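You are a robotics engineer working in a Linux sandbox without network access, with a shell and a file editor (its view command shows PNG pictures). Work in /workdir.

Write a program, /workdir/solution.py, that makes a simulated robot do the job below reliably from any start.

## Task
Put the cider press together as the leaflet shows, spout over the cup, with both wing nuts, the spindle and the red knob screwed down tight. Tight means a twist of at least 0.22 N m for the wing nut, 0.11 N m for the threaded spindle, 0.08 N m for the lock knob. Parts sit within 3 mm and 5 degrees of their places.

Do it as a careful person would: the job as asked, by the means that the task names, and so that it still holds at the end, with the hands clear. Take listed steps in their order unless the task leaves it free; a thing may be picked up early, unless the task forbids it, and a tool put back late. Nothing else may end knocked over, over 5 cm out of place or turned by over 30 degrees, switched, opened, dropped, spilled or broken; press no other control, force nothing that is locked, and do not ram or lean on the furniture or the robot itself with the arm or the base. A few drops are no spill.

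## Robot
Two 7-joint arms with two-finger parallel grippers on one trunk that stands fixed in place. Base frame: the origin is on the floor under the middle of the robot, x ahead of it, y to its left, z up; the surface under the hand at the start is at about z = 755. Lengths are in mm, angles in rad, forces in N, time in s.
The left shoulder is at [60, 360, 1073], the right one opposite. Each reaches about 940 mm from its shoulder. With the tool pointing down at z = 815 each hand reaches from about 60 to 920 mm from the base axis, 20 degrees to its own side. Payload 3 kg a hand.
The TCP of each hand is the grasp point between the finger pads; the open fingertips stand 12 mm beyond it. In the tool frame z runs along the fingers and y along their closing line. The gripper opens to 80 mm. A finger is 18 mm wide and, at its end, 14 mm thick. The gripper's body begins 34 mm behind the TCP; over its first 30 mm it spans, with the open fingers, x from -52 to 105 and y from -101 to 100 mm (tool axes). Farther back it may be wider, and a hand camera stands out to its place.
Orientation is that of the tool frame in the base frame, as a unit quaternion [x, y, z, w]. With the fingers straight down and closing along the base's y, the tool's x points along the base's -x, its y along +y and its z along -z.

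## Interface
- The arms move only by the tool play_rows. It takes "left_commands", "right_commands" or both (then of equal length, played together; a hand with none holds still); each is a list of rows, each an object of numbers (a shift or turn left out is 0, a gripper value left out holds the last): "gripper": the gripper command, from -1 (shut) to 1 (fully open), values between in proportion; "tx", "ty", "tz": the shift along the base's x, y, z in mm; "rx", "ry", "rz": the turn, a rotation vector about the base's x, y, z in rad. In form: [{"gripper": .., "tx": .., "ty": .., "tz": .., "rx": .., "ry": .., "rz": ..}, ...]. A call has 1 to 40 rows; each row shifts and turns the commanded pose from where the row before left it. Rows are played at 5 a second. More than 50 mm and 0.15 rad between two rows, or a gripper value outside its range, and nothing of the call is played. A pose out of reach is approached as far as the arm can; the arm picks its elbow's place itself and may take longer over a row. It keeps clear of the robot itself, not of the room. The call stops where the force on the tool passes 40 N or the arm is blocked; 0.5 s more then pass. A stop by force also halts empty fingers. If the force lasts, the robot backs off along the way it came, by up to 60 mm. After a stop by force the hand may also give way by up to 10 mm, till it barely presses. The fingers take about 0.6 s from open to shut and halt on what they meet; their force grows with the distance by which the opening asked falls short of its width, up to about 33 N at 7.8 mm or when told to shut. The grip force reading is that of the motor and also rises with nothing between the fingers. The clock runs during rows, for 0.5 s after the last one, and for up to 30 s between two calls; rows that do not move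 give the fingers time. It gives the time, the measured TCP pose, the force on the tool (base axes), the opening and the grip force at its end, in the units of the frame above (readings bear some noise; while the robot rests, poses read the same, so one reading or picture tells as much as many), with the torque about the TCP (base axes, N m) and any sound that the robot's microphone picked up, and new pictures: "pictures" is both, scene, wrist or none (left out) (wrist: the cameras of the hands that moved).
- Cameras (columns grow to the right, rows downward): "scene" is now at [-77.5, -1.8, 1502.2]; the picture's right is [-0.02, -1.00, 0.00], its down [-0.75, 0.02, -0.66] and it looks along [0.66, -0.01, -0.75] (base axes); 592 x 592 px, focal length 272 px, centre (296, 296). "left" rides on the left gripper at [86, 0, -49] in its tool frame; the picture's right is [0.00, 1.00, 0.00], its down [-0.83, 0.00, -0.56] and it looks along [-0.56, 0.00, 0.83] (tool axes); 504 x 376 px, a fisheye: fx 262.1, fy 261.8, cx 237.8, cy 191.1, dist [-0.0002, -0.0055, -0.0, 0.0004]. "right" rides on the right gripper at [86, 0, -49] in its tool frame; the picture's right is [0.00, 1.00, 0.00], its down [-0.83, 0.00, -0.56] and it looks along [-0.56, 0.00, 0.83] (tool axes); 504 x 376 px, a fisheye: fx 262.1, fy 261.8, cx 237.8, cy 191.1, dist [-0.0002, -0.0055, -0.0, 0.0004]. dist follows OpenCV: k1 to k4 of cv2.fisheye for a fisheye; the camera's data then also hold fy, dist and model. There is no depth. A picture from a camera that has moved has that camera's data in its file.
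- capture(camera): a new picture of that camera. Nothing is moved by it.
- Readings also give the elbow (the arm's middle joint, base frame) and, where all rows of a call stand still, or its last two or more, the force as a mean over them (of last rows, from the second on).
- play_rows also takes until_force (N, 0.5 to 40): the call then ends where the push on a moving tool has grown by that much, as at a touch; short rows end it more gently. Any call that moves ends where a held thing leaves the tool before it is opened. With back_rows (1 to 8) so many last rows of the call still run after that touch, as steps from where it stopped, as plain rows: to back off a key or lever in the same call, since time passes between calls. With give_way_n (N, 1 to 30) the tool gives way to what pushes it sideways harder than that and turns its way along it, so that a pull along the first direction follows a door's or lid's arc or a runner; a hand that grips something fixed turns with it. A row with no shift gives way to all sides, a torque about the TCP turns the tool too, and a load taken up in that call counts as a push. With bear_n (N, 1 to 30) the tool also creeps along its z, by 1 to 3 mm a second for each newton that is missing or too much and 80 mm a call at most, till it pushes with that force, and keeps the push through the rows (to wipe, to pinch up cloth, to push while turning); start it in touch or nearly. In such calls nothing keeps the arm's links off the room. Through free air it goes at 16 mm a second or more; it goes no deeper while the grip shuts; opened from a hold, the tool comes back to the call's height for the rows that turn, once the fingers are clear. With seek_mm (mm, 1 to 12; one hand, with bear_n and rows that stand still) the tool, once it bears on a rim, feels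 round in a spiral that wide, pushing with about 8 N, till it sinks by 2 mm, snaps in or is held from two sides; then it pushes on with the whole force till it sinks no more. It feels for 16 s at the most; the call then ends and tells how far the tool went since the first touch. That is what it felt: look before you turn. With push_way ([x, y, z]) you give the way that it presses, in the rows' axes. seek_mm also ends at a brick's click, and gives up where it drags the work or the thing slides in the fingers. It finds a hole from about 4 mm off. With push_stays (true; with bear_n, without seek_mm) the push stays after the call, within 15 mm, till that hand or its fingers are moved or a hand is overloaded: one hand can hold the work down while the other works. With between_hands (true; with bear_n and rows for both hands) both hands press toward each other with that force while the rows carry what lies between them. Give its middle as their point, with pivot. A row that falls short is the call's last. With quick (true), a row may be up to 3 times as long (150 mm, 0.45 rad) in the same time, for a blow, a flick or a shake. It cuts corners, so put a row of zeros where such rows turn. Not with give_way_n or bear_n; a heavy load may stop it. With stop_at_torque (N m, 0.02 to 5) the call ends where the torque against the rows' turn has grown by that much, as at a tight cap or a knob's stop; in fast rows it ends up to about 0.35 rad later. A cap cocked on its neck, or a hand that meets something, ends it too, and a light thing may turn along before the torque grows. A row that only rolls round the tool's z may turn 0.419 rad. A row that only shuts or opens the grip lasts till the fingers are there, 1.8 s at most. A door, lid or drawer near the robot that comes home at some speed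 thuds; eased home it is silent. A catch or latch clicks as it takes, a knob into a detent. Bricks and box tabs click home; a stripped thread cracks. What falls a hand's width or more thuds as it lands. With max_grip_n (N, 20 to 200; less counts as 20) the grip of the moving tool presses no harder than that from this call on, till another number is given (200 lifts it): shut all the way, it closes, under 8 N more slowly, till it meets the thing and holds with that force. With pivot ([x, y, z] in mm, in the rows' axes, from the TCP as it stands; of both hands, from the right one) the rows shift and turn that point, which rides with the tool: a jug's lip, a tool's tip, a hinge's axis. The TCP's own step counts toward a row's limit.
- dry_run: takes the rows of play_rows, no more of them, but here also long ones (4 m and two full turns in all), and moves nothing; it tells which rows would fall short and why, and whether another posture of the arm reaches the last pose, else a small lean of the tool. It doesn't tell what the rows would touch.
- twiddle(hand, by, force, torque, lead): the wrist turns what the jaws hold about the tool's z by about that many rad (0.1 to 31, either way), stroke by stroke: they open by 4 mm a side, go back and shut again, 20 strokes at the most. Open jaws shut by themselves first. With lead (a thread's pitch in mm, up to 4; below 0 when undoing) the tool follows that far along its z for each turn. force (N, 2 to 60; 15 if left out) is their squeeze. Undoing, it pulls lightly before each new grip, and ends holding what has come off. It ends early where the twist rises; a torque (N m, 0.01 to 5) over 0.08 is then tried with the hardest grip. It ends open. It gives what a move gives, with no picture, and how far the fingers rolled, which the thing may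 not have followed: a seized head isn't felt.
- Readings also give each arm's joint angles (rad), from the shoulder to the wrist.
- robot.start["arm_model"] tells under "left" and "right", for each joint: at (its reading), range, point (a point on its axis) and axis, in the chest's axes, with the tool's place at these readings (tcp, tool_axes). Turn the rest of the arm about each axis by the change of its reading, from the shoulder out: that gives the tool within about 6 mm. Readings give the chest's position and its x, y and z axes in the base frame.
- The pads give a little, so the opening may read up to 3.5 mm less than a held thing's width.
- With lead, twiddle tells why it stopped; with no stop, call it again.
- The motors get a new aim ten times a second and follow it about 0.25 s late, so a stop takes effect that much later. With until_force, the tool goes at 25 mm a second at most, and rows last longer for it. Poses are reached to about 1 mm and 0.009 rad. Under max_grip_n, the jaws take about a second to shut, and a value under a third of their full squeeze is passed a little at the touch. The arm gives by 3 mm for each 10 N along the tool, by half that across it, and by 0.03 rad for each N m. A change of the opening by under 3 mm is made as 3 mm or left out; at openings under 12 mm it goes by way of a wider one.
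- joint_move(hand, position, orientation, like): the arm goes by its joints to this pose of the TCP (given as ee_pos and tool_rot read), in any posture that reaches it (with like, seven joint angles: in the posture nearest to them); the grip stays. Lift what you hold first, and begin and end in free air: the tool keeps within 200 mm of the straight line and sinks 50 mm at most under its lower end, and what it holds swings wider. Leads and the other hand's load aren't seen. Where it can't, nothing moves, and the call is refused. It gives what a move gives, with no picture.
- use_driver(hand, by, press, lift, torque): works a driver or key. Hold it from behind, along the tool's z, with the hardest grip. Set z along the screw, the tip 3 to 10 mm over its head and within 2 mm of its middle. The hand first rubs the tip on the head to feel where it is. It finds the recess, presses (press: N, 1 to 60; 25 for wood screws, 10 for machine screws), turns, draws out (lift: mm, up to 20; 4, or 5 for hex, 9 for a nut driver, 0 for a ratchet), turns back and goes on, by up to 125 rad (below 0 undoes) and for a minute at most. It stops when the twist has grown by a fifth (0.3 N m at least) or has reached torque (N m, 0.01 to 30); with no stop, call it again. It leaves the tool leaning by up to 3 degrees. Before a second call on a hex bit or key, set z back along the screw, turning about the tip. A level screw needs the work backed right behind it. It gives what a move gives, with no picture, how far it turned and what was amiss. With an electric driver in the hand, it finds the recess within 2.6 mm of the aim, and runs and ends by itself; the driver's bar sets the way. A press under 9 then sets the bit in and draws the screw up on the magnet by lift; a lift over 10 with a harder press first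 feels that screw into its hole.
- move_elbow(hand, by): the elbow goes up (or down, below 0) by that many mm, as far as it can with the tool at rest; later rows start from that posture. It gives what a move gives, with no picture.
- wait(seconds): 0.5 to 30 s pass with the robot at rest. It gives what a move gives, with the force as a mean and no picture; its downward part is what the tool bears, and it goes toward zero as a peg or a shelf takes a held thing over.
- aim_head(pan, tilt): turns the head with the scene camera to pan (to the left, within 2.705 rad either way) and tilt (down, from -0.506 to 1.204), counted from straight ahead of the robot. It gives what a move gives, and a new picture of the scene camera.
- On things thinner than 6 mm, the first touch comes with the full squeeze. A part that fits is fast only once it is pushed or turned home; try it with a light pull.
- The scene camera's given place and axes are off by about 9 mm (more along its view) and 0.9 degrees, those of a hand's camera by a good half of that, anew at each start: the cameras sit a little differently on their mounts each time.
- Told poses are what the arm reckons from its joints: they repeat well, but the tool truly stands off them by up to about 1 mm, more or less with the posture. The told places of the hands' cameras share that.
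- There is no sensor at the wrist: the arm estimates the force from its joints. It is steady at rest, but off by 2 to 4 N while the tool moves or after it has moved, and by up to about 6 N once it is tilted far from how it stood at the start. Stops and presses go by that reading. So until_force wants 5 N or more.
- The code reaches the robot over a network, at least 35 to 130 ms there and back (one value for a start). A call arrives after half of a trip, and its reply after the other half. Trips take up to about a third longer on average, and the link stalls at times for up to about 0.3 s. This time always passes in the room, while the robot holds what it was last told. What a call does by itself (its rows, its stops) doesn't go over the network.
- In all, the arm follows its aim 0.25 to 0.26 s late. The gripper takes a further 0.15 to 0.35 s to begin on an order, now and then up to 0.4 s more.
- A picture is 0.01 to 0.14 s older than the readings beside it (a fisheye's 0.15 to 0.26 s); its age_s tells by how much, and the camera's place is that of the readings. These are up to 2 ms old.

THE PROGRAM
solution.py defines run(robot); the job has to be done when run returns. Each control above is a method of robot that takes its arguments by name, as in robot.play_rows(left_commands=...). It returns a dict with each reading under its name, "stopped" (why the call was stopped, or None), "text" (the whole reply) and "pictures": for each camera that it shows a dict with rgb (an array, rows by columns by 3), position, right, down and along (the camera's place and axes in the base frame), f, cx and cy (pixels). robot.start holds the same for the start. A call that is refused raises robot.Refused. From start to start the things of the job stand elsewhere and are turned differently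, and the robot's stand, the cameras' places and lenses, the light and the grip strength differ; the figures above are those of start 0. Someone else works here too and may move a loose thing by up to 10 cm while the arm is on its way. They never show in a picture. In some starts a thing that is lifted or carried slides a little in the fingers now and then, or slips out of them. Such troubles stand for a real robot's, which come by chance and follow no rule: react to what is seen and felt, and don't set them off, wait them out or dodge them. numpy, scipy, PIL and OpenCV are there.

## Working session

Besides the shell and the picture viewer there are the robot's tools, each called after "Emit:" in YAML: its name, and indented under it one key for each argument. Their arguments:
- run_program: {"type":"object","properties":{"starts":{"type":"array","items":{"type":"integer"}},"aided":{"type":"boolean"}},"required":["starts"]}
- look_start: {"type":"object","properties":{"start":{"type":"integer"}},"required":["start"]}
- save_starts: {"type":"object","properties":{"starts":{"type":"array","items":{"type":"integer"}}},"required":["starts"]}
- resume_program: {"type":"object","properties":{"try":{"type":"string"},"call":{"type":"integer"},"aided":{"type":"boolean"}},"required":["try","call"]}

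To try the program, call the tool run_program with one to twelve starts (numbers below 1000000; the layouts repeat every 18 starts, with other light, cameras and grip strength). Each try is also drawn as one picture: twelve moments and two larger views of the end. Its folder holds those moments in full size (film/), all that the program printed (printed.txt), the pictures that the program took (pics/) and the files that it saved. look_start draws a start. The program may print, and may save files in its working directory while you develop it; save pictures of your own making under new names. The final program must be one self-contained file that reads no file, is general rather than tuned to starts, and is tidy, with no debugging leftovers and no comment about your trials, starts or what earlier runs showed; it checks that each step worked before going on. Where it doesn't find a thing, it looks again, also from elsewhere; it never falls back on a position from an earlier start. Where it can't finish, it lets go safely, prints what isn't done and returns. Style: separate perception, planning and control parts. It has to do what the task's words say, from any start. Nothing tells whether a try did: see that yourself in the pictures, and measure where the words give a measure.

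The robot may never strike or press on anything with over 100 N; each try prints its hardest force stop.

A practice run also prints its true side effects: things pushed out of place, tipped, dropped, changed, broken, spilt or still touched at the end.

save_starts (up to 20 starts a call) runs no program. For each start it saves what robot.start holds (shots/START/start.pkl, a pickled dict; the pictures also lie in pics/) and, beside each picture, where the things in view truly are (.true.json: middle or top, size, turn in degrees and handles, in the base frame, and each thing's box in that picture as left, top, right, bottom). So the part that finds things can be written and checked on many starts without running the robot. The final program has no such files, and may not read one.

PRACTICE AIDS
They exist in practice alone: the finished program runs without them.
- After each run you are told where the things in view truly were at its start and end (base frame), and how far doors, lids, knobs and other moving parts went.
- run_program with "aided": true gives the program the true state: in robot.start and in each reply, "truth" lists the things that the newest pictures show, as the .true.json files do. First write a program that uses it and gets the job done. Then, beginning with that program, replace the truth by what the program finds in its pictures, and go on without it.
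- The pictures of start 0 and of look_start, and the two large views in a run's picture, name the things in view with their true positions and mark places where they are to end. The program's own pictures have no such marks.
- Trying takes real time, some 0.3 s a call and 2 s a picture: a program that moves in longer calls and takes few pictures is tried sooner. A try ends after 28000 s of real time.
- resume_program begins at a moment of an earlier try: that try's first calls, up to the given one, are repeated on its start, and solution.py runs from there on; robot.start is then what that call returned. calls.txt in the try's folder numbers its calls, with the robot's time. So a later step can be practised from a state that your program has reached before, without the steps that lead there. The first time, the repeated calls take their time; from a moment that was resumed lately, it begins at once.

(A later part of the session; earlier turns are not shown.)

```bash
cd /workdir; cat src/e3_fitter.py src/f_job.py
```

```text
# ======================================================================================
# Control: taking, seating and screwing the parts
# ======================================================================================

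NUT_TWIST, ROUND_TWIST, SLIP_TWIST = 0.55, 0.35, 0.06  # in N m, as the arm reads them


class Fitter:
    """The handwork. Each step checks its result and raises a Setback if that is not as it should be."""

    def __init__(self, bench, scout):
        self.bench, self.scout, self.things = bench, scout, bench.things
        self.failed = []  # tool poses at which the part in question could not be taken

    def approach(self, hand, name, plan):
        """Takes the fingers near a part for a grasp or a drag, following it by sight; gives the pose to go on to."""
        things = self.things
        aim = inverse(things[name]) @ plan.tool
        hand.grip(plan.opening)
        self.failed.append(plan.tool)
        self.bench.go(hand, plan.posture)
        for back in (30, 0):
            match = track(name, [hand.look()], things, (3, 3, 0.5, 0.01, 0.01, 0.04))
            ensure(match.credible and norm(match.pose[:3, 3] - things[name][:3, 3]) < 8, f"the {name} has moved")
            things[name] = match.pose
            if back:
                unhindered(hand.line(things[name] @ aim @ shift(0, 0, -back), 120))
        return things[name] @ aim

    def close_on(self, hand, name, grasp):
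        """Shuts the fingers on a part; gives its pose in the hand."""
        goal = self.approach(hand, name, grasp)
        grazing = self.bench.room(hand).tip_gap(grasp.tool, grasp.opening) < 1.5
        touched = hand.line(moved(goal, 3 * grazing * Z), until_force=7)
        if grazing and not touched:
            touched = hand.slide(-5.5 * Z, 7, until_force=7)
        ensure(norm(hand.pose[:3, 3] - goal[:3, 3]) < 3.5, f"the fingers met something on the way to the {name}")
        if touched and grazing:
            hand.slide(0.7 * Z)
        if hand.grip(0):  # a part that is wedged against the ground needs room to turn between the pads
            hand.slide(1.5 * Z)
            unhindered(hand.grip(0))
        ensure(-4.5 < hand.opening - grasp.width < 4 and hand.opening > 1.5, f"the fingers missed the {name}")
        short = (inverse(hand.pose) @ goal)[:3, 3]
        return moved(grasp.held, short * (1, 0, 1))

    def fetch(self, name):
        """Takes a part up, or does what has to come before that."""
        bench, things = self.bench, self.things
        self.scout.locate(name)
        depth = depth_on_thread(name, things)
        if (np.array(off_seat(name, things, depth)) < ((6, 12 * DEG) if depth > 2 else (2.5, 5 * DEG))).all():
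            return self.note_seated(name)
        choice = choose_grasp(name, things, bench.stances(name), self.failed, USUAL)
        if choice is None and self.drag(name):
            return
        choice = choice or choose_grasp(name, things, bench.stances(name), self.failed, DARING)
        if choice is None:
            self.failed.clear()
            raise Setback(f"the {name} cannot be grasped as it lies")
        stance, grasp, for_seat = choice
        hand = bench.hands[stance.side]
        held = self.close_on(hand, name, grasp)
        hand.load = Load(name, held, hand.opening, grasp.opening, for_seat, grasp.lay)
        del things[name]
        for step in grasp.way_out:
            unhindered(hand.slide(step, 100))
        self.scout.measure_load(hand)
        self.failed.clear()

    def drag(self, name):
        """Draws a part out of a corner in which it cannot be grasped; gives whether there was a way to."""
        drags = [(plan_drag(stance, name, self.things[name]), stance.side) for stance in self.bench.stances(name)]
        drag, side = min(drags, key=lambda option: option[0].cost if option[0] else np.inf)
        if drag is None:
            return False
        hand = self.bench.hands[side]
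        goal = self.approach(hand, name, drag)
        unhindered(hand.line(moved(goal, 3 * Z), until_force=7))
        ensure(hand.slide(-18 * Z, until_force=6), f"the finger missed the {name}")
        hand.slide(-2 * Z)
        stopped = hand.slide(drag.way, 25)
        self.things[name] = moved(self.things[name], (hand.pose - goal)[:3, 3] * (1, 1, 0))
        hand.slide(7 * Z)
        unhindered(hand.slide(-APPROACH * hand.pose[:3, 2], 120) or stopped)
        return True

    def let_go(self, hand):
        load, hand.load = hand.load, None
        self.things[load.name] = hand.pose @ load.held
        hand.grip(load.opening)
        unhindered(hand.slide(-RETREAT * hand.pose[:3, 2], 120))

    def handy(self, name, pose):
        """Whether a part that is let go in this pose could be taken from there to its seat."""
        things = {**self.things, name: at_rest(shape_of(name), pose)}
        return bool(choose_grasp(name, things, self.bench.stances(name, things), [], DIRECT))

    def resting_place(self, hand):
        """The setting that puts the held part on a free spot, if possible so that it lies handy there."""
        bench, load = self.bench, hand.load
        room, shoulders = bench.room(hand), [each.arm.shoulder for each in bench.hands.values()]
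        for count, attitude in itertools.product((6, 40), (load.lay, DOWN @ load.held, hand.pose @ load.held)):
            rows = resting_poses(room, load.name, attitude, self.things["board"], shoulders, count)
            settings = (best_setting(room, poses, load.held, load.opening, HOVER, hand.posture) for poses in rows)
            settings = sorted(filter(None, settings), key=lambda setting: setting.cost)
            if settings:
                handy = (s for s in settings if SEATS[load.name].host in bench.press and self.handy(load.name, s.part))
                return next(handy, settings[0])
        raise Setback(f"there is nowhere to put the {load.name} down")

    def lay_down(self, hand):
        """Puts the held part on a free spot of the board."""
        load, room, setting = hand.load, self.bench.room(hand), self.resting_place(hand)
        self.bench.go(hand, setting.posture)
        self.scout.measure_load(hand)
        goal = setting.part @ inverse(load.held)
        ensure(norm(rotation_between(hand.pose, goal)) < 12 * DEG, f"the {load.name} does not lie still in the hand")
        unhindered(hand.line(moved(goal, HOVER * Z), 60))
        hand.slide(-(HOVER + 10) * Z, until_force=6)
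        wide = min(load.opening + 25, WIDE_OPEN)  # so that a part that topples is not caught between the pads
        if np.isfinite(crowding(room, [moved(hand.pose, Z), hand.pose @ shift(0, 0, -RETREAT)], wide)):
            load.opening = wide
        self.let_go(hand)

    def peek(self, hand):
        """Measures the press from beside it, for a part that hides it when it is held right over it."""
        here, seat = hand.pose, seat_of(hand.load.name, self.things)
        sides = [moved(here, by * here[:3, 1]) for by in (110, -110)]
        sides = [side for side in sides if hand.arm.follow(hand.posture, side) is not None]
        ensure(sides, f"the seat of the {hand.load.name} cannot be looked at")
        unhindered(hand.line(min(sides, key=lambda side: norm(side[:3, 3] - hand.arm.shoulder))))
        self.scout.measure_press([self.scout.measure_load(hand)], seat[:3, 3])
        unhindered(hand.line(here))

    def aim(self, hand):
        """Measures the held part and its seat in one picture; gives the tool pose that brings them together."""
        name, things = hand.load.name, self.things
        seat, picture = SEATS[name], self.scout.measure_load(hand)
        if not seat.hidden:
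            self.scout.measure_press([picture], seat_of(name, things)[:3, 3])
            match = track(seat.host, [picture], things, (0.7, 0.7, 0.05, 0.001, 0.001, 0.004))
            if match.edges > 0.3:
                things[seat.host] = match.pose
        return seating_tool(hand.pose, hand.load.held, seat_of(name, things), seat.period)

    def hover(self, hand):
        """Brings the held part right over its seat; gives the tool pose that seats it."""
        bench, load = self.bench, hand.load
        lead_in = SEATS[load.name].lead_in
        for _ in range(3):
            setting = best_setting(bench.room(hand), seat_poses(load.name, self.things), load.held, load.opening,
                                   lead_in + HOVER, hand.posture)
            load.for_seat = setting is not None
            ensure(setting, f"the {load.name} cannot be seated as it is held")
            bench.go(hand, setting.posture)
            if SEATS[load.name].hidden:
                self.peek(hand)
            goal = self.aim(hand)
            if norm((goal - hand.pose)[:2, 3]) < 10 and norm(rotation_between(hand.pose, goal)) < 10 * DEG:
                break
        else:
            raise Setback(f"the {load.name} does not lie still in the hand")
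        for height in (10, 6, 4):
            unhindered(hand.line(moved(goal, (lead_in + height) * Z), 60))
            goal = self.aim(hand)
            if norm((goal - hand.pose)[:2, 3]) < 0.5 and norm(rotation_between(hand.pose, goal)) < 1 * DEG:
                break
        else:
            unhindered(hand.line(moved(goal, (lead_in + 2.5) * Z), 60))
        return goal

    def insert(self, hand, goal):
        """Lowers the held part till it rests or leaves the fingers, feeling for the way in if it is held up."""
        name = hand.load.name

        def held_up():
            return still_held(hand) and hand.pose[2, 3] - goal[2, 3] > (4.5 if SEATS[name].pitch else 2.5)

        def lower():
            hand.slide((goal[2, 3] - 5 - hand.pose[2, 3]) * Z, until_force=6)

        lower()
        for _ in range(2):
            if held_up():
                hand.rows([np.zeros(6)] * 2, bear_n=8, seek_mm=4, push_way=[0, 0, -1])
            if held_up():
                lower()
        ensure(not held_up(), f"the {name} does not go in")

    def seat(self, hand):
        name = hand.load.name
        hand.load.tries += 1
        self.insert(hand, self.hover(hand))
        self.let_go(hand)
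        self.things[name] = on_seat(name, self.things)
        ensure(self.scout.is_seated(name, hand), f"the {name} is not in its place")
        self.note_seated(name)

    def note_seated(self, name):
        self.things[name] = on_seat(name, self.things, depth_on_thread(name, self.things), SEATS[name].pitch == 0)
        self.bench.press.append(name)

    def fasten(self, name):
        """Screws a part down; if that goes wrong, the press and the part have to be found anew."""
        try:
            self.screw(name)
        except Setback:
            self.bench.press.remove(name)
            self.bench.press_lost = True
            raise

    def screw(self, name):
        bench, things, turning = self.bench, self.things, TURNINGS[kind_of(name)]
        plans = [(*turning_posture(hand.arm, name, things[name]), hand) for hand in bench.hands.values()]
        posture, cost, hand = min(plans, key=lambda plan: plan[1] + plan[2].parked)
        ensure(np.isfinite(cost), f"the {name} is out of reach for screwing")
        hand.grip(turning.opening)
        bench.go(hand, posture)
        for _ in range(2):
            self.scout.measure_press([hand.look()], things[name][:3, 3])
            over = carry(things[name], (0, 0, turning.height + HOVER))
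            unhindered(hand.line(pose_of((aligning(hand.pose[:3, 2], -Z) @ hand.pose)[:3, :3], over), 60))
        unhindered(hand.roll(hand.stroke_left))
        idle = hand.twist
        across = (yaw_of(things[name]) - yaw_of(hand.pose)) % np.pi
        unhindered(hand.roll(-(across if kind_of(name) == "nut" else turning.stroke)))
        ensure(not hand.slide(-HOVER * Z, until_force=8), f"the fingers met something on the way to the {name}")
        if kind_of(name) == "nut":
            self.tighten_winged(hand, name, idle)
        else:
            self.tighten_round(hand, name, idle)
        hand.grip(turning.opening)
        things[name] = on_seat(name, things, SEATS[name].travel)
        unhindered(hand.slide(45 * Z, 120))
        ensure(self.scout.is_seated(name, hand, SEATS[name].travel), f"the {name} is not all the way down")

    def strokes(self, hand, name, count):
        """Turns a part clockwise; gives after each stroke, with the fingers still shut, whether torque stopped it."""
        seat, turning = SEATS[name], TURNINGS[kind_of(name)]
        rest = seat.travel - depth_on_thread(name, self.things)
        for k in range(count):
            if k:
                hand.grip(turning.opening)
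                unhindered(hand.roll(hand.stroke_left - turning.stroke))
            unhindered(hand.grip(0))
            ensure(hand.opening > turning.width - 5, f"the fingers missed the {name}")
            sink = min(seat.pitch * hand.stroke_left / (2 * np.pi), rest)
            rest -= sink
            yield bool(hand.roll(hand.stroke_left, sink, stop_at_torque=0.6))

    def draw_tight(self, hand, enough, most):
        """Turns on in small steps, by `most` at most, till the twist is enough; gives the twists that were read.

        A stroke that is stopped swings back and loosens the part again, so these steps have to come last.
        """
        twists = [hand.twist]
        while twists[-1] < enough and len(twists) * 4 * DEG < most and hand.stroke_left > -0.53:
            unhindered(hand.roll(4 * DEG))
            twists.append(hand.twist)
        return twists

    def tighten_winged(self, hand, name, idle):
        """Screws a nut on till its twist rises, then draws it tight."""
        twists = [idle]
        for stopped in self.strokes(hand, name, strokes_needed(name) + 6):
            free = np.median(twists)
            if stopped or hand.twist > free + 0.2:
                self.draw_tight(hand, free + NUT_TWIST, 1.3 * np.pi)
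            if hand.twist >= free + NUT_TWIST:
                self.things[name] = shift(*self.things[name][:3, 3]) @ turn(Z, yaw_of(hand.pose) + 0.8)
                return
            twists.append(hand.twist)
        raise Setback(f"the {name} does not draw tight")

    def tighten_round(self, hand, name, idle):
        """Screws a round part down its whole thread and draws it tight, or on till the pads slip on it.

        A weak grip may slip at a twist too small to be told; the spare strokes and the look after them then decide.
        """
        needed = strokes_needed(name)
        for k, stopped in enumerate(self.strokes(hand, name, needed + 4)):
            if stopped or k >= needed:
                twists = self.draw_tight(hand, idle + ROUND_TWIST, 70 * DEG)
                hand.grip(TURNINGS[kind_of(name)].opening)
                if twists[-1] > hand.twist + 0.7 * ROUND_TWIST or np.mean(twists[-6:]) > hand.twist + SLIP_TWIST:
                    return

    def draw_frame(self, place):
        """Draws the frame toward a place by its lip; gives whether it was there already."""
        bench, things = self.bench, self.things
        pull = (place - things["frame"][:3, 3]) * (1, 1, 0)
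        if norm(pull) < 7:
            return True
        for stance in bench.stances("frame"):
            grasp = best_grasp(stance, proper_grasps(stance.room, "frame", things["frame"]), [[pull]], lambda _: 0)
            if grasp:
                hand = bench.hands[stance.side]
                held = self.close_on(hand, "frame", grasp)
                stopped = hand.slide(pull, 25)
                things["frame"] = righted(hand.pose @ held, GRIPS["frame"].contact)
                hand.grip(grasp.opening)
                unhindered(hand.slide(-APPROACH * hand.pose[:3, 2], 120) or stopped)
                self.scout.measure_press([hand.look()], things["frame"][:3, 3])
                return False
        raise Setback("the frame cannot be grasped")

    def recover(self):
        """Brings the hands into free air after a setback, and notes a part that has slipped out."""
        self.bench.link.call("wait", seconds=1.0)
        for hand in self.bench.hands.values():
            if hand.load and not still_held(hand):
                load, hand.load = hand.load, None
                self.things[load.name] = hand.pose @ load.held
                self.things[load.name][2, 3] = self.things["board"][2, 3] + 10
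            if hand.parked:
                continue
            if not hand.load:
                hand.grip(min(hand.opening + 14, WIDE_OPEN) if hand.reading("finger_force") > 8 else hand.opening)
            room = self.bench.room(hand)
            for _ in range(5):
                if room.gap(hand.posture, hand.opening, hand.load and hand.load.body) > 15:
                    break
                hand.slide(22 * (Z if hand.load else -hand.pose[:3, 2]), 100)


# ======================================================================================
# The job
# ======================================================================================

PATIENCE = 800.0  # in s, with one step


def persist(fitter, step, tries):
    """Calls a step till it returns True, recovering from setbacks; gives whether it did so in its tries and time."""
    bench = fitter.bench
    until = bench.link.readings["time_s"] + PATIENCE
    for hand in bench.hands.values():
        hand.arm.shunned.clear()
    for _ in range(tries):
        if bench.link.readings["time_s"] > until:
            break
        try:
            if step():
                return True
        except Setback as setback:
            print(f"Setback: {setback}.")
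            with suppress(Setback):
                fitter.recover()
    return False


def clear_away(fitter, name, pull):
    """Does what comes next to get a part out of the frame's way; gives whether it is out of it."""
    if fitter.bench.holder:
        fitter.lay_down(fitter.bench.holder)
    elif name in fitter.things and in_the_way(name, fitter.things, pull):
        fitter.fetch(name)
    else:
        return True
    return False


def bring_within_reach(fitter):
    """Draws the frame nearer if no arm could screw over its middle."""
    pull = pull_needed([hand.arm for hand in fitter.bench.hands.values()], fitter.things)
    if pull.any():
        place = fitter.things["frame"][:3, 3] + pull
        for name in ("nut 1", "nut 2", "knob", "cup", "strainer", "disc"):
            persist(fitter, partial(clear_away, fitter, name, pull), 8)
        persist(fitter, partial(fitter.draw_frame, place), 3)


def advance(fitter, name):
    """Does what comes next for a part; gives whether the part is done with."""
    bench, hand = fitter.bench, fitter.bench.holder
    if bench.press_lost:
        fitter.scout.find_press()
    if name in bench.press:
        if SEATS[name].pitch:
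            fitter.fasten(name)
        return True
    if hand is None:
        fitter.fetch(name)
    elif hand.load.name == name and hand.load.for_seat and hand.load.tries < 3:
        fitter.seat(hand)
    else:
        fitter.lay_down(hand)
    return False


def stand_back(fitter):
    """Puts down what is still held and takes the hands away from the work."""
    bench = fitter.bench
    if bench.holder:
        fitter.lay_down(bench.holder)
    for hand in bench.hands.values():
        bench.park(hand)
    return True


def run(robot):
    bench = Bench(robot)
    scout = Scout(bench)
    fitter = Fitter(bench, scout)
    undone = list(SEATS)
    if persist(fitter, lambda: scout.survey() or True, 3):
        bring_within_reach(fitter)
        while undone and persist(fitter, partial(advance, fitter, undone[0]), 24):
            undone.pop(0)
        persist(fitter, partial(stand_back, fitter), 4)
    print(f"Not done: {', '.join(undone)}." if undone else "The press is put together.")
```

Emit:
run_program:
  starts: [18,19,20,21,23,24,25,27,28,29,31,32]
  aided: true

```text
start 18: the program ran to its end; ended at 609 s after 281 calls; force stops 0; side effects: none; picture: runs/038_start18/film.png
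truly, at the start (base frame, mm): enamel juice cup middle [330.0, 145.0, 787.0], turned -90.0 degrees; cup strainer middle [330.0, 235.0, 783.0], turned -90.0 degrees; spouted pan middle [462.0, 190.0, 786.0], turned -90.0 degrees; slatted cage middle [489.0, 345.0, 804.0], turned -167.0 degrees; pressing disc middle [325.0, 338.0, 786.0], turned -95.0 degrees; cross beam middle [520.0, -290.0, 790.0], turned -90.0 degrees; hand wheel middle [420.0, -335.0, 785.0], turned -90.0 degrees; wing nut middle [252.0, -156.0, 763.0], turned -155.0 degrees; wing nut middle [574.0, -369.0, 763.0], turned -176.0 degrees; threaded spindle middle [252.0, -341.0, 766.0], turned -165.0 degrees; lock knob middle [392.0, -192.0, 782.0], turned -88.0 degrees; leaflet middle [770.0, 205.0, 888.0], turned -89.0 degrees; press frame middle [418.0, -20.0, 877.0], turned -90.0 degrees; cider making board middle [415.0, -20.0, 793.0], turned -90.0 degrees; dinner candle middle [1021.0, 349.0, 993.0], turned 65.0 degrees
truly, at the end (base frame, mm): enamel juice cup middle [330.0, 145.0, 787.0], turned -90.0 degrees; cup strainer middle [330.0, 235.0, 783.0], turned -90.0 degrees; spouted pan middle [437.0, -20.0, 842.0], turned -90.0 degrees; slatted cage middle [450.0, -20.0, 877.0], turned -159.0 degrees; pressing disc middle [456.0, 221.0, 798.0], turned -89.0 degrees; cross beam middle [520.0, -290.0, 790.0], turned -90.0 degrees; hand wheel middle [420.0, -335.0, 785.0], turned -90.0 degrees; wing nut middle [252.0, -156.0, 763.0], turned -155.0 degrees; wing nut middle [574.0, -369.0, 763.0], turned -176.0 degrees; threaded spindle middle [252.0, -341.0, 766.0], turned -165.0 degrees; lock knob middle [392.0, -192.0, 782.0], turned -88.0 degrees; press frame middle [418.0, -20.0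, 877.0], turned -90.0 degrees; cider making board middle [415.0, -20.0, 793.0], turned -90.0 degrees; leaflet middle [770.0, 205.0, 888.0], turned -89.0 degrees
pan True 140
cage True 178
upset disc 133 True 248
380 the disc cannot be grasped as it lies.
conds=seconds)
    ~~~~~~~~~~~~~~^^^^^^^^^^^^^^^^^^^^^^^^^
  File "solution.py", line 2605, in _logged
    if time.time()-_S['t0']>globals().get('REAL',3300) or _S['n']-_S['n0']>1600: raise RuntimeError('watchdog')
                                                                                 ^^^^^^^^^^^^^^^^^^^^^^^^^^^^^^
RuntimeError: watchdog

sim 609 real 1902 cpu 780

start 19: the program ran to its end; ended at 494 s after 305 calls; force stops 0; side effects: none; picture: runs/038_start19/film.png
truly, at the start (base frame, mm): enamel juice cup middle [563.0, 58.0, 787.0], turned 149.0 degrees; cup strainer middle [580.0, 135.0, 783.0], turned -90.0 degrees; spouted pan middle [712.0, 90.0, 786.0], turned -90.0 degrees; slatted cage middle [736.0, 234.0, 804.0], turned -49.0 degrees; pressing disc middle [563.0, 296.0, 782.0], turned 116.0 degrees; cross beam middle [770.0, -390.0, 790.0], turned -90.0 degrees; hand wheel middle [670.0, -435.0, 785.0], turned -90.0 degrees; wing nut middle [564.0, -282.0, 775.0], turned -153.0 degrees; wing nut middle [517.0, -183.0, 764.0], turned 4.0 degrees; threaded spindle middle [486.0, -265.0, 766.0], turned -178.0 degrees; lock knob middle [489.0, -328.0, 770.0], turned 129.0 degrees; press frame middle [668.0, -120.0, 877.0], turned -90.0 degrees; cider making board middle [665.0, -120.0, 793.0], turned -90.0 degrees
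truly, at the end (base frame, mm): enamel juice cup middle [563.0, 58.0, 787.0], turned 149.0 degrees; cup strainer middle [580.0, 135.0, 783.0], turned -90.0 degrees; spouted pan middle [712.0, 90.0, 786.0], turned -90.0 degrees; slatted cage middle [736.0, 234.0, 804.0], turned -49.0 degrees; pressing disc middle [563.0, 297.0, 782.0], turned 116.0 degrees; cross beam middle [700.0, -121.0, 972.0], turned -91.0 degrees; hand wheel middle [700.0, -121.0, 1016.0], turned -70.0 degrees; wing nut middle [564.0, -282.0, 775.0], turned -153.0 degrees; wing nut middle [516.0, -183.0, 764.0], turned 5.0 degrees; threaded spindle middle [700.0, -121.0, 981.0], turned 161.0 degrees; lock knob middle [700.0, -121.0, 1038.0], turned 155.0 degrees
beam True 140
spindle True 304
wheel True 345
knob True 488
sim 494 real 1222 cpu 73

start 20: the program ran to its end; ended at 799 s after 513 calls; force stops 0; side effects: none; picture: runs/038_start20/film.png
truly, at the start (base frame, mm): enamel juice cup middle [655.0, 159.0, 787.0], turned -78.0 degrees; cup strainer middle [680.0, 235.0, 783.0], turned -90.0 degrees; spouted pan middle [812.0, 190.0, 786.0], turned -90.0 degrees; slatted cage middle [861.0, 327.0, 804.0], turned -87.0 degrees; pressing disc middle [673.0, 358.0, 786.0], turned -147.0 degrees; cross beam middle [870.0, -290.0, 790.0], turned -90.0 degrees; hand wheel middle [770.0, -335.0, 785.0], turned -90.0 degrees; wing nut middle [735.0, -212.0, 775.0], turned -17.0 degrees; wing nut middle [578.0, -179.0, 763.0], turned 97.0 degrees; threaded spindle middle [785.0, -205.0, 819.0], turned -90.0 degrees; lock knob middle [613.0, -231.0, 769.0], turned -63.0 degrees; press frame middle [768.0, -20.0, 877.0], turned -90.0 degrees; cider making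 board middle [765.0, -20.0, 793.0], turned -90.0 degrees
truly, at the end (base frame, mm): enamel juice cup middle [655.0, 159.0, 787.0], turned -78.0 degrees; cup strainer middle [680.0, 235.0, 783.0], turned -90.0 degrees; spouted pan middle [812.0, 190.0, 786.0], turned -90.0 degrees; slatted cage middle [861.0, 327.0, 804.0], turned -87.0 degrees; pressing disc middle [673.0, 358.0, 786.0], turned -147.0 degrees; cross beam middle [765.0, -32.0, 972.0], turned -88.0 degrees; hand wheel middle [765.0, -33.0, 1016.0], turned -25.0 degrees; wing nut middle [737.0, -213.0, 775.0], turned -17.0 degrees; wing nut middle [578.0, -179.0, 763.0], turned 97.0 degrees; threaded spindle middle [765.0, -32.0, 981.0], turned -113.0 degrees; lock knob middle [765.0, -32.0, 1045.0], turned 135.0 degrees
beam True 183
spindle True 330
wheel True 377
423 the knob is out of reach for screwing.
knob False 793
sim 799 real 1671 cpu 148

start 21: the program ran to its end; ended at 865 s after 470 calls; force stops 0; side effects: press beam on the floor; picture: runs/038_start21/film.png
truly, at the start (base frame, mm): enamel juice cup middle [630.0, 195.0, 787.0], turned -90.0 degrees; cup strainer middle [630.0, 285.0, 783.0], turned -90.0 degrees; spouted pan middle [762.0, 240.0, 786.0], turned -90.0 degrees; slatted cage middle [758.0, 397.0, 804.0], turned -40.0 degrees; pressing disc middle [591.0, 393.0, 786.0], turned 136.0 degrees; cross beam middle [820.0, -240.0, 790.0], turned -90.0 degrees; hand wheel middle [720.0, -285.0, 785.0], turned -90.0 degrees; wing nut middle [635.0, -143.0, 775.0], turned 152.0 degrees; wing nut middle [569.0, -60.0, 765.0], turned 172.0 degrees; threaded spindle middle [689.0, -159.0, 778.0], turned -177.0 degrees; lock knob middle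 [557.0, -269.0, 770.0], turned 32.0 degrees; press frame middle [718.0, 30.0, 877.0], turned -90.0 degrees; cider making board middle [715.0, 30.0, 793.0], turned -90.0 degrees
truly, at the end (base frame, mm): enamel juice cup middle [630.0, 195.0, 787.0], turned -90.0 degrees; cup strainer middle [630.0, 285.0, 783.0], turned -90.0 degrees; spouted pan middle [762.0, 240.0, 786.0], turned -90.0 degrees; slatted cage middle [758.0, 397.0, 804.0], turned -40.0 degrees; pressing disc middle [591.0, 393.0, 786.0], turned 136.0 degrees; hand wheel middle [720.0, -285.0, 785.0], turned -98.0 degrees; wing nut middle [635.0, -142.0, 775.0], turned 148.0 degrees; wing nut middle [569.0, -60.0, 765.0], turned 172.0 degrees; threaded spindle middle [690.0, -160.0, 778.0], turned -165.0 degrees; lock knob middle [557.0, -269.0, 770.0], turned 32.0 degrees; press frame middle [718.0, 30.0, 877.0], turned -90.0 degrees; cider making board middle [715.0, 30.0, 793.0], turned -90.0 degrees
upset beam end True 212
upset beam down True 274
299 the fingers missed the beam.
538 the beam is not to be found.
arguments)
           ~~~~~~~~~~~~~~^^^^^^^^^^^^^^^^^^^^^^
  File "solution.py", line 2605, in _logged
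    if time.time()-_S['t0']>globals().get('REAL',3300) or _S['n']-_S['n0']>1600: raise RuntimeError('watchdog')
                                                                                 ^^^^^^^^^^^^^^^^^^^^^^^^^^^^^^
RuntimeError: watchdog

sim 865 real 1902 cpu 315

start 23: the program ran to its end; ended at 898 s after 669 calls; force stops 0; side effects: none; picture: runs/038_start23/film.png
truly, at the start (base frame, mm): enamel juice cup middle [654.0, 198.0, 787.0], turned -78.0 degrees; cup strainer middle [680.0, 285.0, 783.0], turned -90.0 degrees; spouted pan middle [812.0, 240.0, 786.0], turned -90.0 degrees; slatted cage middle [866.0, 376.0, 804.0], turned -69.0 degrees; pressing disc middle [685.0, 419.0, 786.0], turned 88.0 degrees; cross beam middle [870.0, -240.0, 790.0], turned -90.0 degrees; hand wheel middle [770.0, -285.0, 785.0], turned -90.0 degrees; wing nut middle [649.0, -134.0, 775.0], turned -101.0 degrees; wing nut middle [581.0, -233.0, 763.0], turned -100.0 degrees; threaded spindle middle [765.0, -153.0, 782.0], turned -162.0 degrees; lock knob middle [670.0, -260.0, 782.0], turned -90.0 degrees; press frame middle [768.0, 30.0, 877.0], turned -90.0 degrees; cider making board middle [765.0, 30.0, 793.0], turned -90.0 degrees
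truly, at the end (base frame, mm): enamel juice cup middle [654.0, 198.0, 787.0], turned -78.0 degrees; cup strainer middle [680.0, 285.0, 783.0], turned -90.0 degrees; spouted pan middle [812.0, 240.0, 786.0], turned -90.0 degrees; slatted cage middle [866.0, 376.0, 804.0], turned -69.0 degrees; pressing disc middle [685.0, 419.0, 786.0], turned 88.0 degrees; cross beam middle [870.0, -240.0, 790.0], turned -90.0 degrees; hand wheel middle [770.0, -285.0, 785.0], turned -90.0 degrees; wing nut middle [649.0, -131.0, 775.0], turned -101.0 degrees; wing nut middle [581.0, -233.0, 763.0], turned -100.0 degrees; threaded spindle middle [764.0, -151.0, 782.0], turned 123.0 degrees; lock knob middle [758.0, -55.0, 993.0], turned 18.0 degrees; press frame middle [729.0, 46.0, 877.0], turned -92.0 degrees; cider making board middle [765.0, 30.0, 793.0], turned -90.0 degrees
upset knob 90 False 363
425 the knob is not in its place.
seconds=1.0)
    ~~~~~~~~~~~~~~~~~~~~^^^^^^^^^^^^^^^^^^^^^
  File "solution.py", line 2605, in _logged
    if time.time()-_S['t0']>globals().get('REAL',3300) or _S['n']-_S['n0']>1600: raise RuntimeError('watchdog')
                                                                                 ^^^^^^^^^^^^^^^^^^^^^^^^^^^^^^
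RuntimeError: watchdog

sim 898 real 1905 cpu 210

start 24: the program ran to its end; ended at 333 s after 212 calls; force stops 0; side effects: none; picture: runs/038_start24/film.png
truly, at the start (base frame, mm): enamel juice cup middle [630.0, 45.0, 787.0], turned -90.0 degrees; cup strainer middle [630.0, 135.0, 783.0], turned -90.0 degrees; spouted pan middle [762.0, 90.0, 786.0], turned -90.0 degrees; slatted cage middle [799.0, 247.0, 804.0], turned 161.0 degrees; pressing disc middle [563.0, 270.0, 782.0], turned 78.0 degrees; cross beam middle [820.0, -390.0, 790.0], turned -90.0 degrees; hand wheel middle [720.0, -435.0, 785.0], turned -90.0 degrees; wing nut middle [593.0, -265.0, 775.0], turned -70.0 degrees; wing nut middle [687.0, -274.0, 775.0], turned 101.0 degrees; threaded spindle middle [727.0, -278.0, 778.0], turned -173.0 degrees; lock knob middle [557.0, -174.0, 770.0], turned -174.0 degrees; press frame middle [718.0, -120.0, 877.0], turned -90.0 degrees; cider making board middle [715.0, -120.0, 793.0], turned -90.0 degrees
truly, at the end (base frame, mm): enamel juice cup middle [630.0, 45.0, 787.0], turned -90.0 degrees; cup strainer middle [630.0, 135.0, 783.0], turned -90.0 degrees; spouted pan middle [762.0, 90.0, 786.0], turned -90.0 degrees; slatted cage middle [799.0, 247.0, 804.0], turned 161.0 degrees; pressing disc middle [563.0, 270.0, 782.0], turned 78.0 degrees; cross beam middle [749.0, -121.0, 972.0], turned -90.0 degrees; hand wheel middle [720.0, -435.0, 785.0], turned -90.0 degrees; wing nut middle [593.0, -265.0, 775.0], turned -70.0 degrees; wing nut middle [688.0, -277.0, 775.0], turned 85.0 degrees; threaded spindle middle [727.0, -278.0, 778.0], turned -176.0 degrees; lock knob middle [557.0, -174.0, 770.0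], turned -174.0 degrees
upset beam end True 161
upset beam side True 222
beam True 328
sim 332 real 837 cpu 88

start 25: the program ran to its end; ended at 251 s after 161 calls; force stops 0; side effects: none; picture: runs/038_start25/film.png
truly, at the start (base frame, mm): enamel juice cup middle [580.0, 145.0, 787.0], turned -90.0 degrees; cup strainer middle [513.0, 240.0, 769.0], turned -12.0 degrees; spouted pan middle [712.0, 190.0, 786.0], turned -90.0 degrees; slatted cage middle [752.0, 335.0, 804.0], turned 163.0 degrees; pressing disc middle [604.0, 347.0, 786.0], turned -128.0 degrees; cross beam middle [770.0, -290.0, 790.0], turned -90.0 degrees; hand wheel middle [670.0, -335.0, 785.0], turned -90.0 degrees; wing nut middle [496.0, -112.0, 763.0], turned -13.0 degrees; wing nut middle [543.0, -185.0, 775.0], turned -172.0 degrees; threaded spindle middle [590.0, -212.0, 778.0], turned 112.0 degrees; lock knob middle [510.0, -253.0, 770.0], turned 44.0 degrees; press frame middle [668.0, -20.0, 877.0], turned -90.0 degrees; cider making board middle [665.0, -20.0, 793.0], turned -90.0 degrees
truly, at the end (base frame, mm): enamel juice cup middle [580.0, 145.0, 787.0], turned -90.0 degrees; cup strainer middle [513.0, 240.0, 768.0], turned -12.0 degrees; spouted pan middle [687.0, -21.0, 842.0], turned -90.0 degrees; slatted cage middle [700.0, -20.0, 877.0], turned 148.0 degrees; pressing disc middle [604.0, 347.0, 786.0], turned -128.0 degrees; cross beam middle [770.0, -290.0, 790.0], turned -90.0 degrees; hand wheel middle [670.0, -335.0, 785.0], turned -90.0 degrees; wing nut middle [496.0, -112.0, 763.0], turned -13.0 degrees; wing nut middle [543.0, -185.0, 775.0], turned -172.0 degrees; threaded spindle middle [590.0, -212.0, 778.0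], turned 112.0 degrees; lock knob middle [510.0, -253.0, 770.0], turned 44.0 degrees
pan True 128
upset cage 90 True 201
cage True 246
sim 251 real 628 cpu 78

start 27: the program ran to its end; ended at 734 s after 413 calls; force stops 2, the hardest at 40 N; side effects: none; picture: runs/038_start27/film.png
truly, at the start (base frame, mm): enamel juice cup middle [680.0, 145.0, 787.0], turned -90.0 degrees; cup strainer middle [680.0, 235.0, 783.0], turned -90.0 degrees; spouted pan middle [812.0, 190.0, 786.0], turned -90.0 degrees; slatted cage middle [868.0, 348.0, 804.0], turned -64.0 degrees; pressing disc middle [678.0, 324.0, 786.0], turned -176.0 degrees; cross beam middle [870.0, -290.0, 790.0], turned -90.0 degrees; hand wheel middle [770.0, -335.0, 785.0], turned -90.0 degrees; wing nut middle [619.0, -120.0, 765.0], turned -172.0 degrees; wing nut middle [580.0, -278.0, 763.0], turned 117.0 degrees; threaded spindle middle [715.0, -198.0, 778.0], turned 127.0 degrees; lock knob middle [820.0, -200.0, 782.0], turned 154.0 degrees; press frame middle [768.0, -20.0, 877.0], turned -90.0 degrees; cider making board middle [765.0, -20.0, 793.0], turned -90.0 degrees
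truly, at the end (base frame, mm): enamel juice cup middle [680.0, 145.0, 787.0], turned -90.0 degrees; cup strainer middle [680.0, 235.0, 783.0], turned -90.0 degrees; spouted pan middle [812.0, 190.0, 786.0], turned -90.0 degrees; slatted cage middle [868.0, 348.0, 804.0], turned -64.0 degrees; pressing disc middle [678.0, 324.0, 786.0], turned -176.0 degrees; cross beam middle [763.0, -31.0, 972.0], turned -87.0 degrees; hand wheel middle [763.0, -31.0, 1016.0], turned -42.0 degrees; wing nut middle [619.0, -120.0, 765.0], turned -173.0 degrees; wing nut middle [580.0, -278.0, 763.0], turned 117.0 degrees; threaded spindle middle [763.0, -31.0, 981.0], turned 69.0 degrees; lock knob middle [863.0, -169.0, 782.0], turned 98.0 degrees; press frame middle [731.0, -33.0, 877.0], turned -86.0 degrees; cider making board middle [765.0, -20.0, 793.0], turned -90.0 degrees
117 a move was stopped: stopped in row 1 (left hand): the force on the tool passed it
167 a move was stopped: stopped in row 4 (right hand): the held thing left the tool; 
beam True 216
spindle True 427
wheel True 463
617 the knob cannot be grasped as it lies.
seconds=1.0)
    ~~~~~~~~~~~~~~~~~~~~^^^^^^^^^^^^^^^^^^^^^
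  File "solution.py", line 2605, in _logged
    if time.time()-_S['t0']>globals().get('REAL',3300) or _S['n']-_S['n0']>1600: raise RuntimeError('watchdog')
                                                                                 ^^^^^^^^^^^^^^^^^^^^^^^^^^^^^^
RuntimeError: watchdog

sim 734 real 1916 cpu 475

start 28: the program ran to its end; ended at 1036 s after 644 calls; force stops 0; side effects: none; picture: runs/038_start28/film.png
truly, at the start (base frame, mm): enamel juice cup middle [654.0, 251.0, 787.0], turned -152.0 degrees; cup strainer middle [680.0, 335.0, 783.0], turned -90.0 degrees; spouted pan middle [812.0, 290.0, 786.0], turned -90.0 degrees; slatted cage middle [857.0, 433.0, 804.0], turned -57.0 degrees; pressing disc middle [658.0, 497.0, 782.0], turned -59.0 degrees; cross beam middle [870.0, -190.0, 790.0], turned -90.0 degrees; hand wheel middle [770.0, -235.0, 785.0], turned -90.0 degrees; wing nut middle [680.0, -40.0, 778.0], turned -90.0 degrees; wing nut middle [597.0, -36.0, 763.0], turned 173.0 degrees; threaded spindle middle [626.0, -113.0, 772.0], turned 160.0 degrees; lock knob middle [604.0, -181.0, 770.0], turned 28.0 degrees
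truly, at the end (base frame, mm): enamel juice cup middle [142.0, 437.0, 20.0], turned -90.0 degrees; cup strainer middle [680.0, 335.0, 783.0], turned -90.0 degrees; spouted pan middle [812.0, 290.0, 786.0], turned -90.0 degrees; slatted cage middle [857.0, 433.0, 804.0], turned -57.0 degrees; pressing disc middle [658.0, 497.0, 782.0], turned -59.0 degrees; cross beam middle [870.0, -190.0, 790.0], turned -90.0 degrees; hand wheel middle [770.0, -235.0, 785.0], turned -90.0 degrees; wing nut middle [680.0, -40.0, 778.0], turned -90.0 degrees; wing nut middle [597.0, -36.0, 763.0], turned 173.0 degrees; threaded spindle middle [625.0, -115.0, 772.0], turned -149.0 degrees; lock knob middle [604.0, -181.0, 770.0], turned 28.0 degrees; press frame middle [734.0, 91.0, 877.0], turned -92.0 degrees; cider making board middle [765.0, 80.0, 793.0], turned -90.0 degrees; leaflet middle [1131.0, 306.0, 888.0], turned -89.0 degrees
upset cup 90 True 201
upset cup 180 True 562
721 the cup is not to be found.
conds=seconds)
    ~~~~~~~~~~~~~~^^^^^^^^^^^^^^^^^^^^^^^^^
  File "solution.py", line 2605, in _logged
    if time.time()-_S['t0']>globals().get('REAL',3300) or _S['n']-_S['n0']>1600: raise RuntimeError('watchdog')
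                                                                                 ^^^^^^^^^^^^^^^^^^^^^^^^^^^^^^
RuntimeError: watchdog

sim 1036 real 1903 cpu 201

start 29: the program ran to its end; ended at 510 s after 338 calls; force stops 0; side effects: none; picture: runs/038_start29/film.png
truly, at the start (base frame, mm): enamel juice cup middle [530.0, 145.0, 787.0], turned -90.0 degrees; cup strainer middle [456.0, 232.0, 768.0], turned 171.0 degrees; spouted pan middle [662.0, 190.0, 786.0], turned -90.0 degrees; slatted cage middle [699.0, 358.0, 804.0], turned 153.0 degrees; pressing disc middle [473.0, 368.0, 785.0], turned 31.0 degrees; cross beam middle [720.0, -290.0, 790.0], turned -90.0 degrees; hand wheel middle [620.0, -335.0, 785.0], turned -90.0 degrees; wing nut middle [453.0, -199.0, 763.0], turned -133.0 degrees; wing nut middle [438.0, -262.0, 763.0], turned 154.0 degrees; threaded spindle middle [580.0, -187.0, 778.0], turned 101.0 degrees; lock knob middle [484.0, -143.0, 782.0], turned -1.0 degrees; press frame middle [618.0, -20.0, 877.0], turned -90.0 degrees; cider making board middle [615.0, -20.0, 793.0], turned -90.0 degrees; leaflet middle [940.0, 232.0, 888.0], turned -87.0 degrees
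truly, at the end (base frame, mm): enamel juice cup middle [530.0, 145.0, 787.0], turned -90.0 degrees; cup strainer middle [456.0, 232.0, 768.0], turned 171.0 degrees; spouted pan middle [662.0, 190.0, 786.0], turned -90.0 degrees; slatted cage middle [699.0, 358.0, 804.0], turned 153.0 degrees; pressing disc middle [472.0, 368.0, 784.0], turned 32.0 degrees; cross beam middle [650.0, -21.0, 972.0], turned -91.0 degrees; hand wheel middle [650.0, -20.0, 1016.0], turned -44.0 degrees; wing nut middle [453.0, -199.0, 763.0], turned -133.0 degrees; wing nut middle [438.0, -262.0, 763.0], turned 154.0 degrees; threaded spindle middle [650.0, -21.0, 981.0], turned -176.0 degrees; lock knob middle [650.0, -21.0, 1038.0], turned 24.0 degrees
120 a move was stopped: stopped in row 4 (right hand): the held thing left the tool; 
beam True 168
spindle True 316
wheel True 364
knob True 506
sim 510 real 1245 cpu 79

start 31: the program ran to its end; ended at 246 s after 171 calls; force stops 0; side effects: none; picture: runs/038_start31/film.png
truly, at the start (base frame, mm): enamel juice cup middle [630.0, 195.0, 787.0], turned -90.0 degrees; cup strainer middle [555.0, 290.0, 768.0], turned 112.0 degrees; spouted pan middle [762.0, 240.0, 786.0], turned -90.0 degrees; slatted cage middle [814.0, 416.0, 804.0], turned 176.0 degrees; pressing disc middle [592.0, 419.0, 786.0], turned 176.0 degrees; cross beam middle [820.0, -240.0, 790.0], turned -90.0 degrees; hand wheel middle [720.0, -285.0, 785.0], turned -90.0 degrees; wing nut middle [536.0, -38.0, 763.0], turned -123.0 degrees; wing nut middle [776.0, -130.0, 775.0], turned 92.0 degrees; threaded spindle middle [703.0, -127.0, 778.0], turned -11.0 degrees; lock knob middle [537.0, -150.0, 770.0], turned -54.0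 degrees; press frame middle [718.0, 30.0, 877.0], turned -90.0 degrees; cider making board middle [715.0, 30.0, 793.0], turned -90.0 degrees
truly, at the end (base frame, mm): enamel juice cup middle [630.0, 195.0, 787.0], turned -90.0 degrees; cup strainer middle [555.0, 290.0, 768.0], turned 112.0 degrees; spouted pan middle [737.0, 29.0, 842.0], turned -90.0 degrees; slatted cage middle [750.0, 30.0, 877.0], turned -131.0 degrees; pressing disc middle [592.0, 419.0, 786.0], turned 176.0 degrees; cross beam middle [820.0, -240.0, 790.0], turned -90.0 degrees; hand wheel middle [720.0, -285.0, 785.0], turned -90.0 degrees; wing nut middle [536.0, -38.0, 763.0], turned -123.0 degrees; wing nut middle [776.0, -128.0, 775.0], turned 92.0 degrees; threaded spindle middle [709.0, -106.0, 778.0], turned 68.0 degrees; lock knob middle [537.0, -150.0, 770.0], turned -54.0 degrees
pan True 130
upset cage 90 True 194
cage True 240
sim 246 real 632 cpu 73

start 32: the program ran to its end; ended at 495 s after 318 calls; force stops 0; side effects: none; picture: runs/038_start32/film.png
truly, at the start (base frame, mm): enamel juice cup middle [580.0, 95.0, 787.0], turned -90.0 degrees; cup strainer middle [508.0, 179.0, 769.0], turned 131.0 degrees; spouted pan middle [712.0, 140.0, 786.0], turned -90.0 degrees; slatted cage middle [720.0, 265.0, 804.0], turned -90.0 degrees; pressing disc middle [546.0, 321.0, 786.0], turned -134.0 degrees; cross beam middle [770.0, -340.0, 790.0], turned -90.0 degrees; hand wheel middle [670.0, -385.0, 785.0], turned -90.0 degrees; wing nut middle [537.0, -263.0, 774.0], turned 37.0 degrees; wing nut middle [599.0, -234.0, 775.0], turned 114.0 degrees; threaded spindle middle [717.0, -235.0, 781.0], turned -142.0 degrees; lock knob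 middle [511.0, -400.0, 770.0], turned -92.0 degrees; press frame middle [668.0, -70.0, 877.0], turned -90.0 degrees; cider making board middle [665.0, -70.0, 793.0], turned -90.0 degrees; leaflet middle [1024.0, 175.0, 888.0], turned -90.0 degrees
truly, at the end (base frame, mm): enamel juice cup middle [580.0, 95.0, 787.0], turned -90.0 degrees; cup strainer middle [508.0, 179.0, 769.0], turned 131.0 degrees; spouted pan middle [712.0, 140.0, 786.0], turned -90.0 degrees; slatted cage middle [720.0, 265.0, 804.0], turned -90.0 degrees; pressing disc middle [546.0, 321.0, 786.0], turned -134.0 degrees; cross beam middle [770.0, -340.0, 790.0], turned -90.0 degrees; hand wheel middle [670.0, -385.0, 785.0], turned -90.0 degrees; wing nut middle [537.0, -264.0, 774.0], turned 37.0 degrees; wing nut middle [600.0, -236.0, 775.0], turned 113.0 degrees; threaded spindle middle [709.0, -239.0, 778.0], turned -153.0 degrees; lock knob middle [668.0, -184.0, 993.0], turned 31.0 degrees
upset knob 90 True 254
upset knob 175 False 434
knob True 488
sim 495 real 1278 cpu 206
```

```bash
cd /workdir; grep -n "== \|SETBACK\|GRASP" runs/038_start20/log.txt | head -90 | cut -c1-170; grep -n "def pull_needed" -A32 src/*.py | cut -d- -f3- | cut -c1-130; grep -n "def turning_posture" -A22 src/d2_grasp.py
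```

```text
1:   0.0 == survey (call 0)
30:  54.4 == draw_frame (call 33)
44: 104.4 == draw_frame (call 49)
57: 119.9 == draw_frame (call 64)
70: 135.1 == fetch beam (call 79)
80: 148.8 GRASP beam right seat=True cost6.0 [0 1 0] w35.8 o50.8 out[[0.0, 0.0, 67.0]] 0.6s
91: 166.0 == seat beam (call 101)
94: 168.8 == peek beam (call 103)
99: 172.8 == aim beam (call 107)
103: 175.1 == aim beam (call 110)
106: 176.2 == insert beam (call 112)
110: 182.8 == misfit beam (call 117)
114: 182.8 == fetch spindle (call 117)
122: 193.8 GRASP spindle right seat=True cost9.6 [-40   1   0] w26.0 o41.0 out[[0.0, 0.0, 70.0]] 2.6s
134: 213.7 == seat spindle (call 139)
139: 220.2 == aim spindle (call 143)
145: 222.9 == aim spindle (call 146)
150: 224.0 == insert spindle (call 148)
154: 231.4 == misfit spindle (call 153)
158: 231.4 == screw spindle (call 153)
170: 249.4 == tighten_round right spindle (call 166)
214: 329.8 == misfit spindle (call 211)
218: 329.8 == fetch wheel (call 211)
223: 340.7 GRASP wheel right seat=True cost4.9 [0 0 0] w60.7 o70.6 out[[0.0, 0.0, 62.0]] 0.9s
233: 356.2 == seat wheel (call 230)
236: 360.6 == aim wheel (call 232)
242: 364.0 == aim wheel (call 235)
248: 366.5 == aim wheel (call 238)
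254: 368.9 == aim wheel (call 241)
260: 371.3 == insert wheel (call 244)
264: 376.8 == misfit wheel (call 249)
268: 376.8 == fetch knob (call 249)
276: 388.3 GRASP knob right seat=True cost4.4 [60  0  0] w30.1 o45.0 out[[0.0, 0.0, 85.0]] 0.9s
287: 406.2 == seat knob (call 271)
292: 412.2 == aim knob (call 275)
298: 414.7 == aim knob (call 278)
304: 417.0 == aim knob (call 281)
309: 418.1 == insert knob (call 283)
313: 423.4 == misfit knob (call 288)
317: 423.4 == screw knob (call 288)
318: 423.4 SETBACK the knob is out of reach for screwing
319: 423.4 == recover (call 288)
329: 442.5 == fetch knob (call 303)
335: 458.2 == screw knob (call 311)
336: 458.2 SETBACK the knob is out of reach for screwing
337: 458.2 == recover (call 311)
344: 475.2 == fetch knob (call 323)
350: 491.8 == screw knob (call 331)
351: 491.8 SETBACK the knob is out of reach for screwing
352: 491.8 == recover (call 331)
359: 508.4 == fetch knob (call 343)
365: 525.3 == screw knob (call 351)
366: 525.3 SETBACK the knob is out of reach for screwing
367: 525.3 == recover (call 351)
374: 542.7 == fetch knob (call 363)
380: 559.2 == screw knob (call 371)
381: 559.2 SETBACK the knob is out of reach for screwing
382: 559.2 == recover (call 371)
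389: 576.6 == fetch knob (call 383)
395: 593.1 == screw knob (call 391)
396: 593.1 SETBACK the knob is out of reach for screwing
397: 593.1 == recover (call 391)
404: 609.8 == fetch knob (call 403)
410: 626.3 == screw knob (call 411)
411: 626.3 SETBACK the knob is out of reach for screwing
412: 626.3 == recover (call 411)
419: 643.4 == fetch knob (call 423)
425: 659.2 == screw knob (call 431)
426: 659.2 SETBACK the knob is out of reach for screwing
427: 659.2 == recover (call 431)
434: 675.9 == fetch knob (call 443)
440: 692.3 == screw knob (call 451)
441: 692.3 SETBACK the knob is out of reach for screwing
442: 692.3 == recover (call 451)
449: 709.1 == fetch knob (call 463)
455: 725.7 == screw knob (call 471)
456: 725.7 SETBACK the knob is out of reach for screwing
457: 725.7 == recover (call 471)
464: 743.2 == fetch knob (call 483)
470: 759.3 == screw knob (call 491)
471: 759.3 SETBACK the knob is out of reach for screwing
472: 759.3 == recover (call 491)
479: 776.7 == fetch knob (call 503)
src/d2_grasp.py:398:def pull_needed(arms, things):
    """The shift of the frame that lets an arm screw over its middle with the hand upright."""
    frame = things["frame"]
    arm = min(arms, key=lambda arm: norm(arm.shoulder - frame[:3, 3]))
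    knob = frame @ shift(0, 0, SHOULDER_Z + SEATS["wheel"].place[2] + SEATS["knob"].place[2] + SEATS["knob"].travel)
    if np.isfinite(turning_posture(arm, "knob", knob, 4)[1]):
        return np.zeros(3)
    toward = unit((arm.shoulder - frame[:3, 3]) * (1, 1, 0))
    enough = (by for by in range(10, 46, 5) if np.isfinite(turning_posture(arm, "knob", knob, 20 - by)[1]))
    return next(enough, 46) * toward


def in_the_way(name, things, pull):
    """Whether a loose part would be pushed or hemmed in by the frame if that were drawn nearer."""
    frames = [moved(things["frame"], share * pull) for share in (0, 0.5, 1)]
    posts = np.concatenate([carry(frame, [(0, -POST_Y, 0), (0, POST_Y, 0)]) for frame in frames])
    foot = cKDTree(np.concatenate([carry(frame, SHAPES["frame"].cloud)[:, :2] for frame in frames[1:]]))
    points = carry(things[name], shape_of(name).cloud)
    return norm((posts - points.mean(0))[:, :2]).min() < 65 or foot.query(points[:, :2])[0].min() < 2


def off_seat(name, things, depth=0.0):
    """How far a part is from sitting `depth` down its thread, in mm and in rad."""
    off = inverse(seat_of(name, things) @ shift(0, 0, -depth)) @ things[name]
    middle, period = shape_of(name).middle * Z, SEATS[name].period
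    return norm(carry(off, middle) - middle), max(tilt_of(off), abs(wrapped(yaw_of(off), period)) if period else 0)


def depth_on_thread(name, things):
    """How far down its thread a part would be at its height."""
    return np.clip((seat_of(name, things) - things[name])[2, 3], 0, SEATS[name].travel)


385:def turning_posture(arm, name, pose, margin=0.0):
386-    """The posture over a part that is to be screwed, late in a stroke, and its cost; `margin` adds reach."""
387-    place = carry(pose, (0, 0, TURNINGS[kind_of(name)].height + HOVER))
388-    place += margin * unit((place - arm.shoulder) * (1, 1, 0))
389-    postures, costs = arm.postures([shift(*place) @ turn(Z, yaw) @ DOWN for yaw in np.arange(4) * 90 * DEG])
390-    return np.r_[postures[costs.argmin(), :6], arm.stroke_end - 0.8 * arm.clockwise], costs.min()
391-
392-
393-def strokes_needed(name):
394-    """How many strokes take a part down its thread."""
395-    return int(np.ceil(2 * np.pi * SEATS[name].travel / SEATS[name].pitch / (0.95 * TURNINGS[kind_of(name)].stroke)))
396-
397-
398-def pull_needed(arms, things):
399-    """The shift of the frame that lets an arm screw over its middle with the hand upright."""
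400-    frame = things["frame"]
401-    arm = min(arms, key=lambda arm: norm(arm.shoulder - frame[:3, 3]))
402-    knob = frame @ shift(0, 0, SHOULDER_Z + SEATS["wheel"].place[2] + SEATS["knob"].place[2] + SEATS["knob"].travel)
403-    if np.isfinite(turning_posture(arm, "knob", knob, 4)[1]):
404-        return np.zeros(3)
405-    toward = unit((arm.shoulder - frame[:3, 3]) * (1, 1, 0))
406-    enough = (by for by in range(10, 46, 5) if np.isfinite(turning_posture(arm, "knob", knob, 20 - by)[1]))
407-    return next(enough, 46) * toward
```

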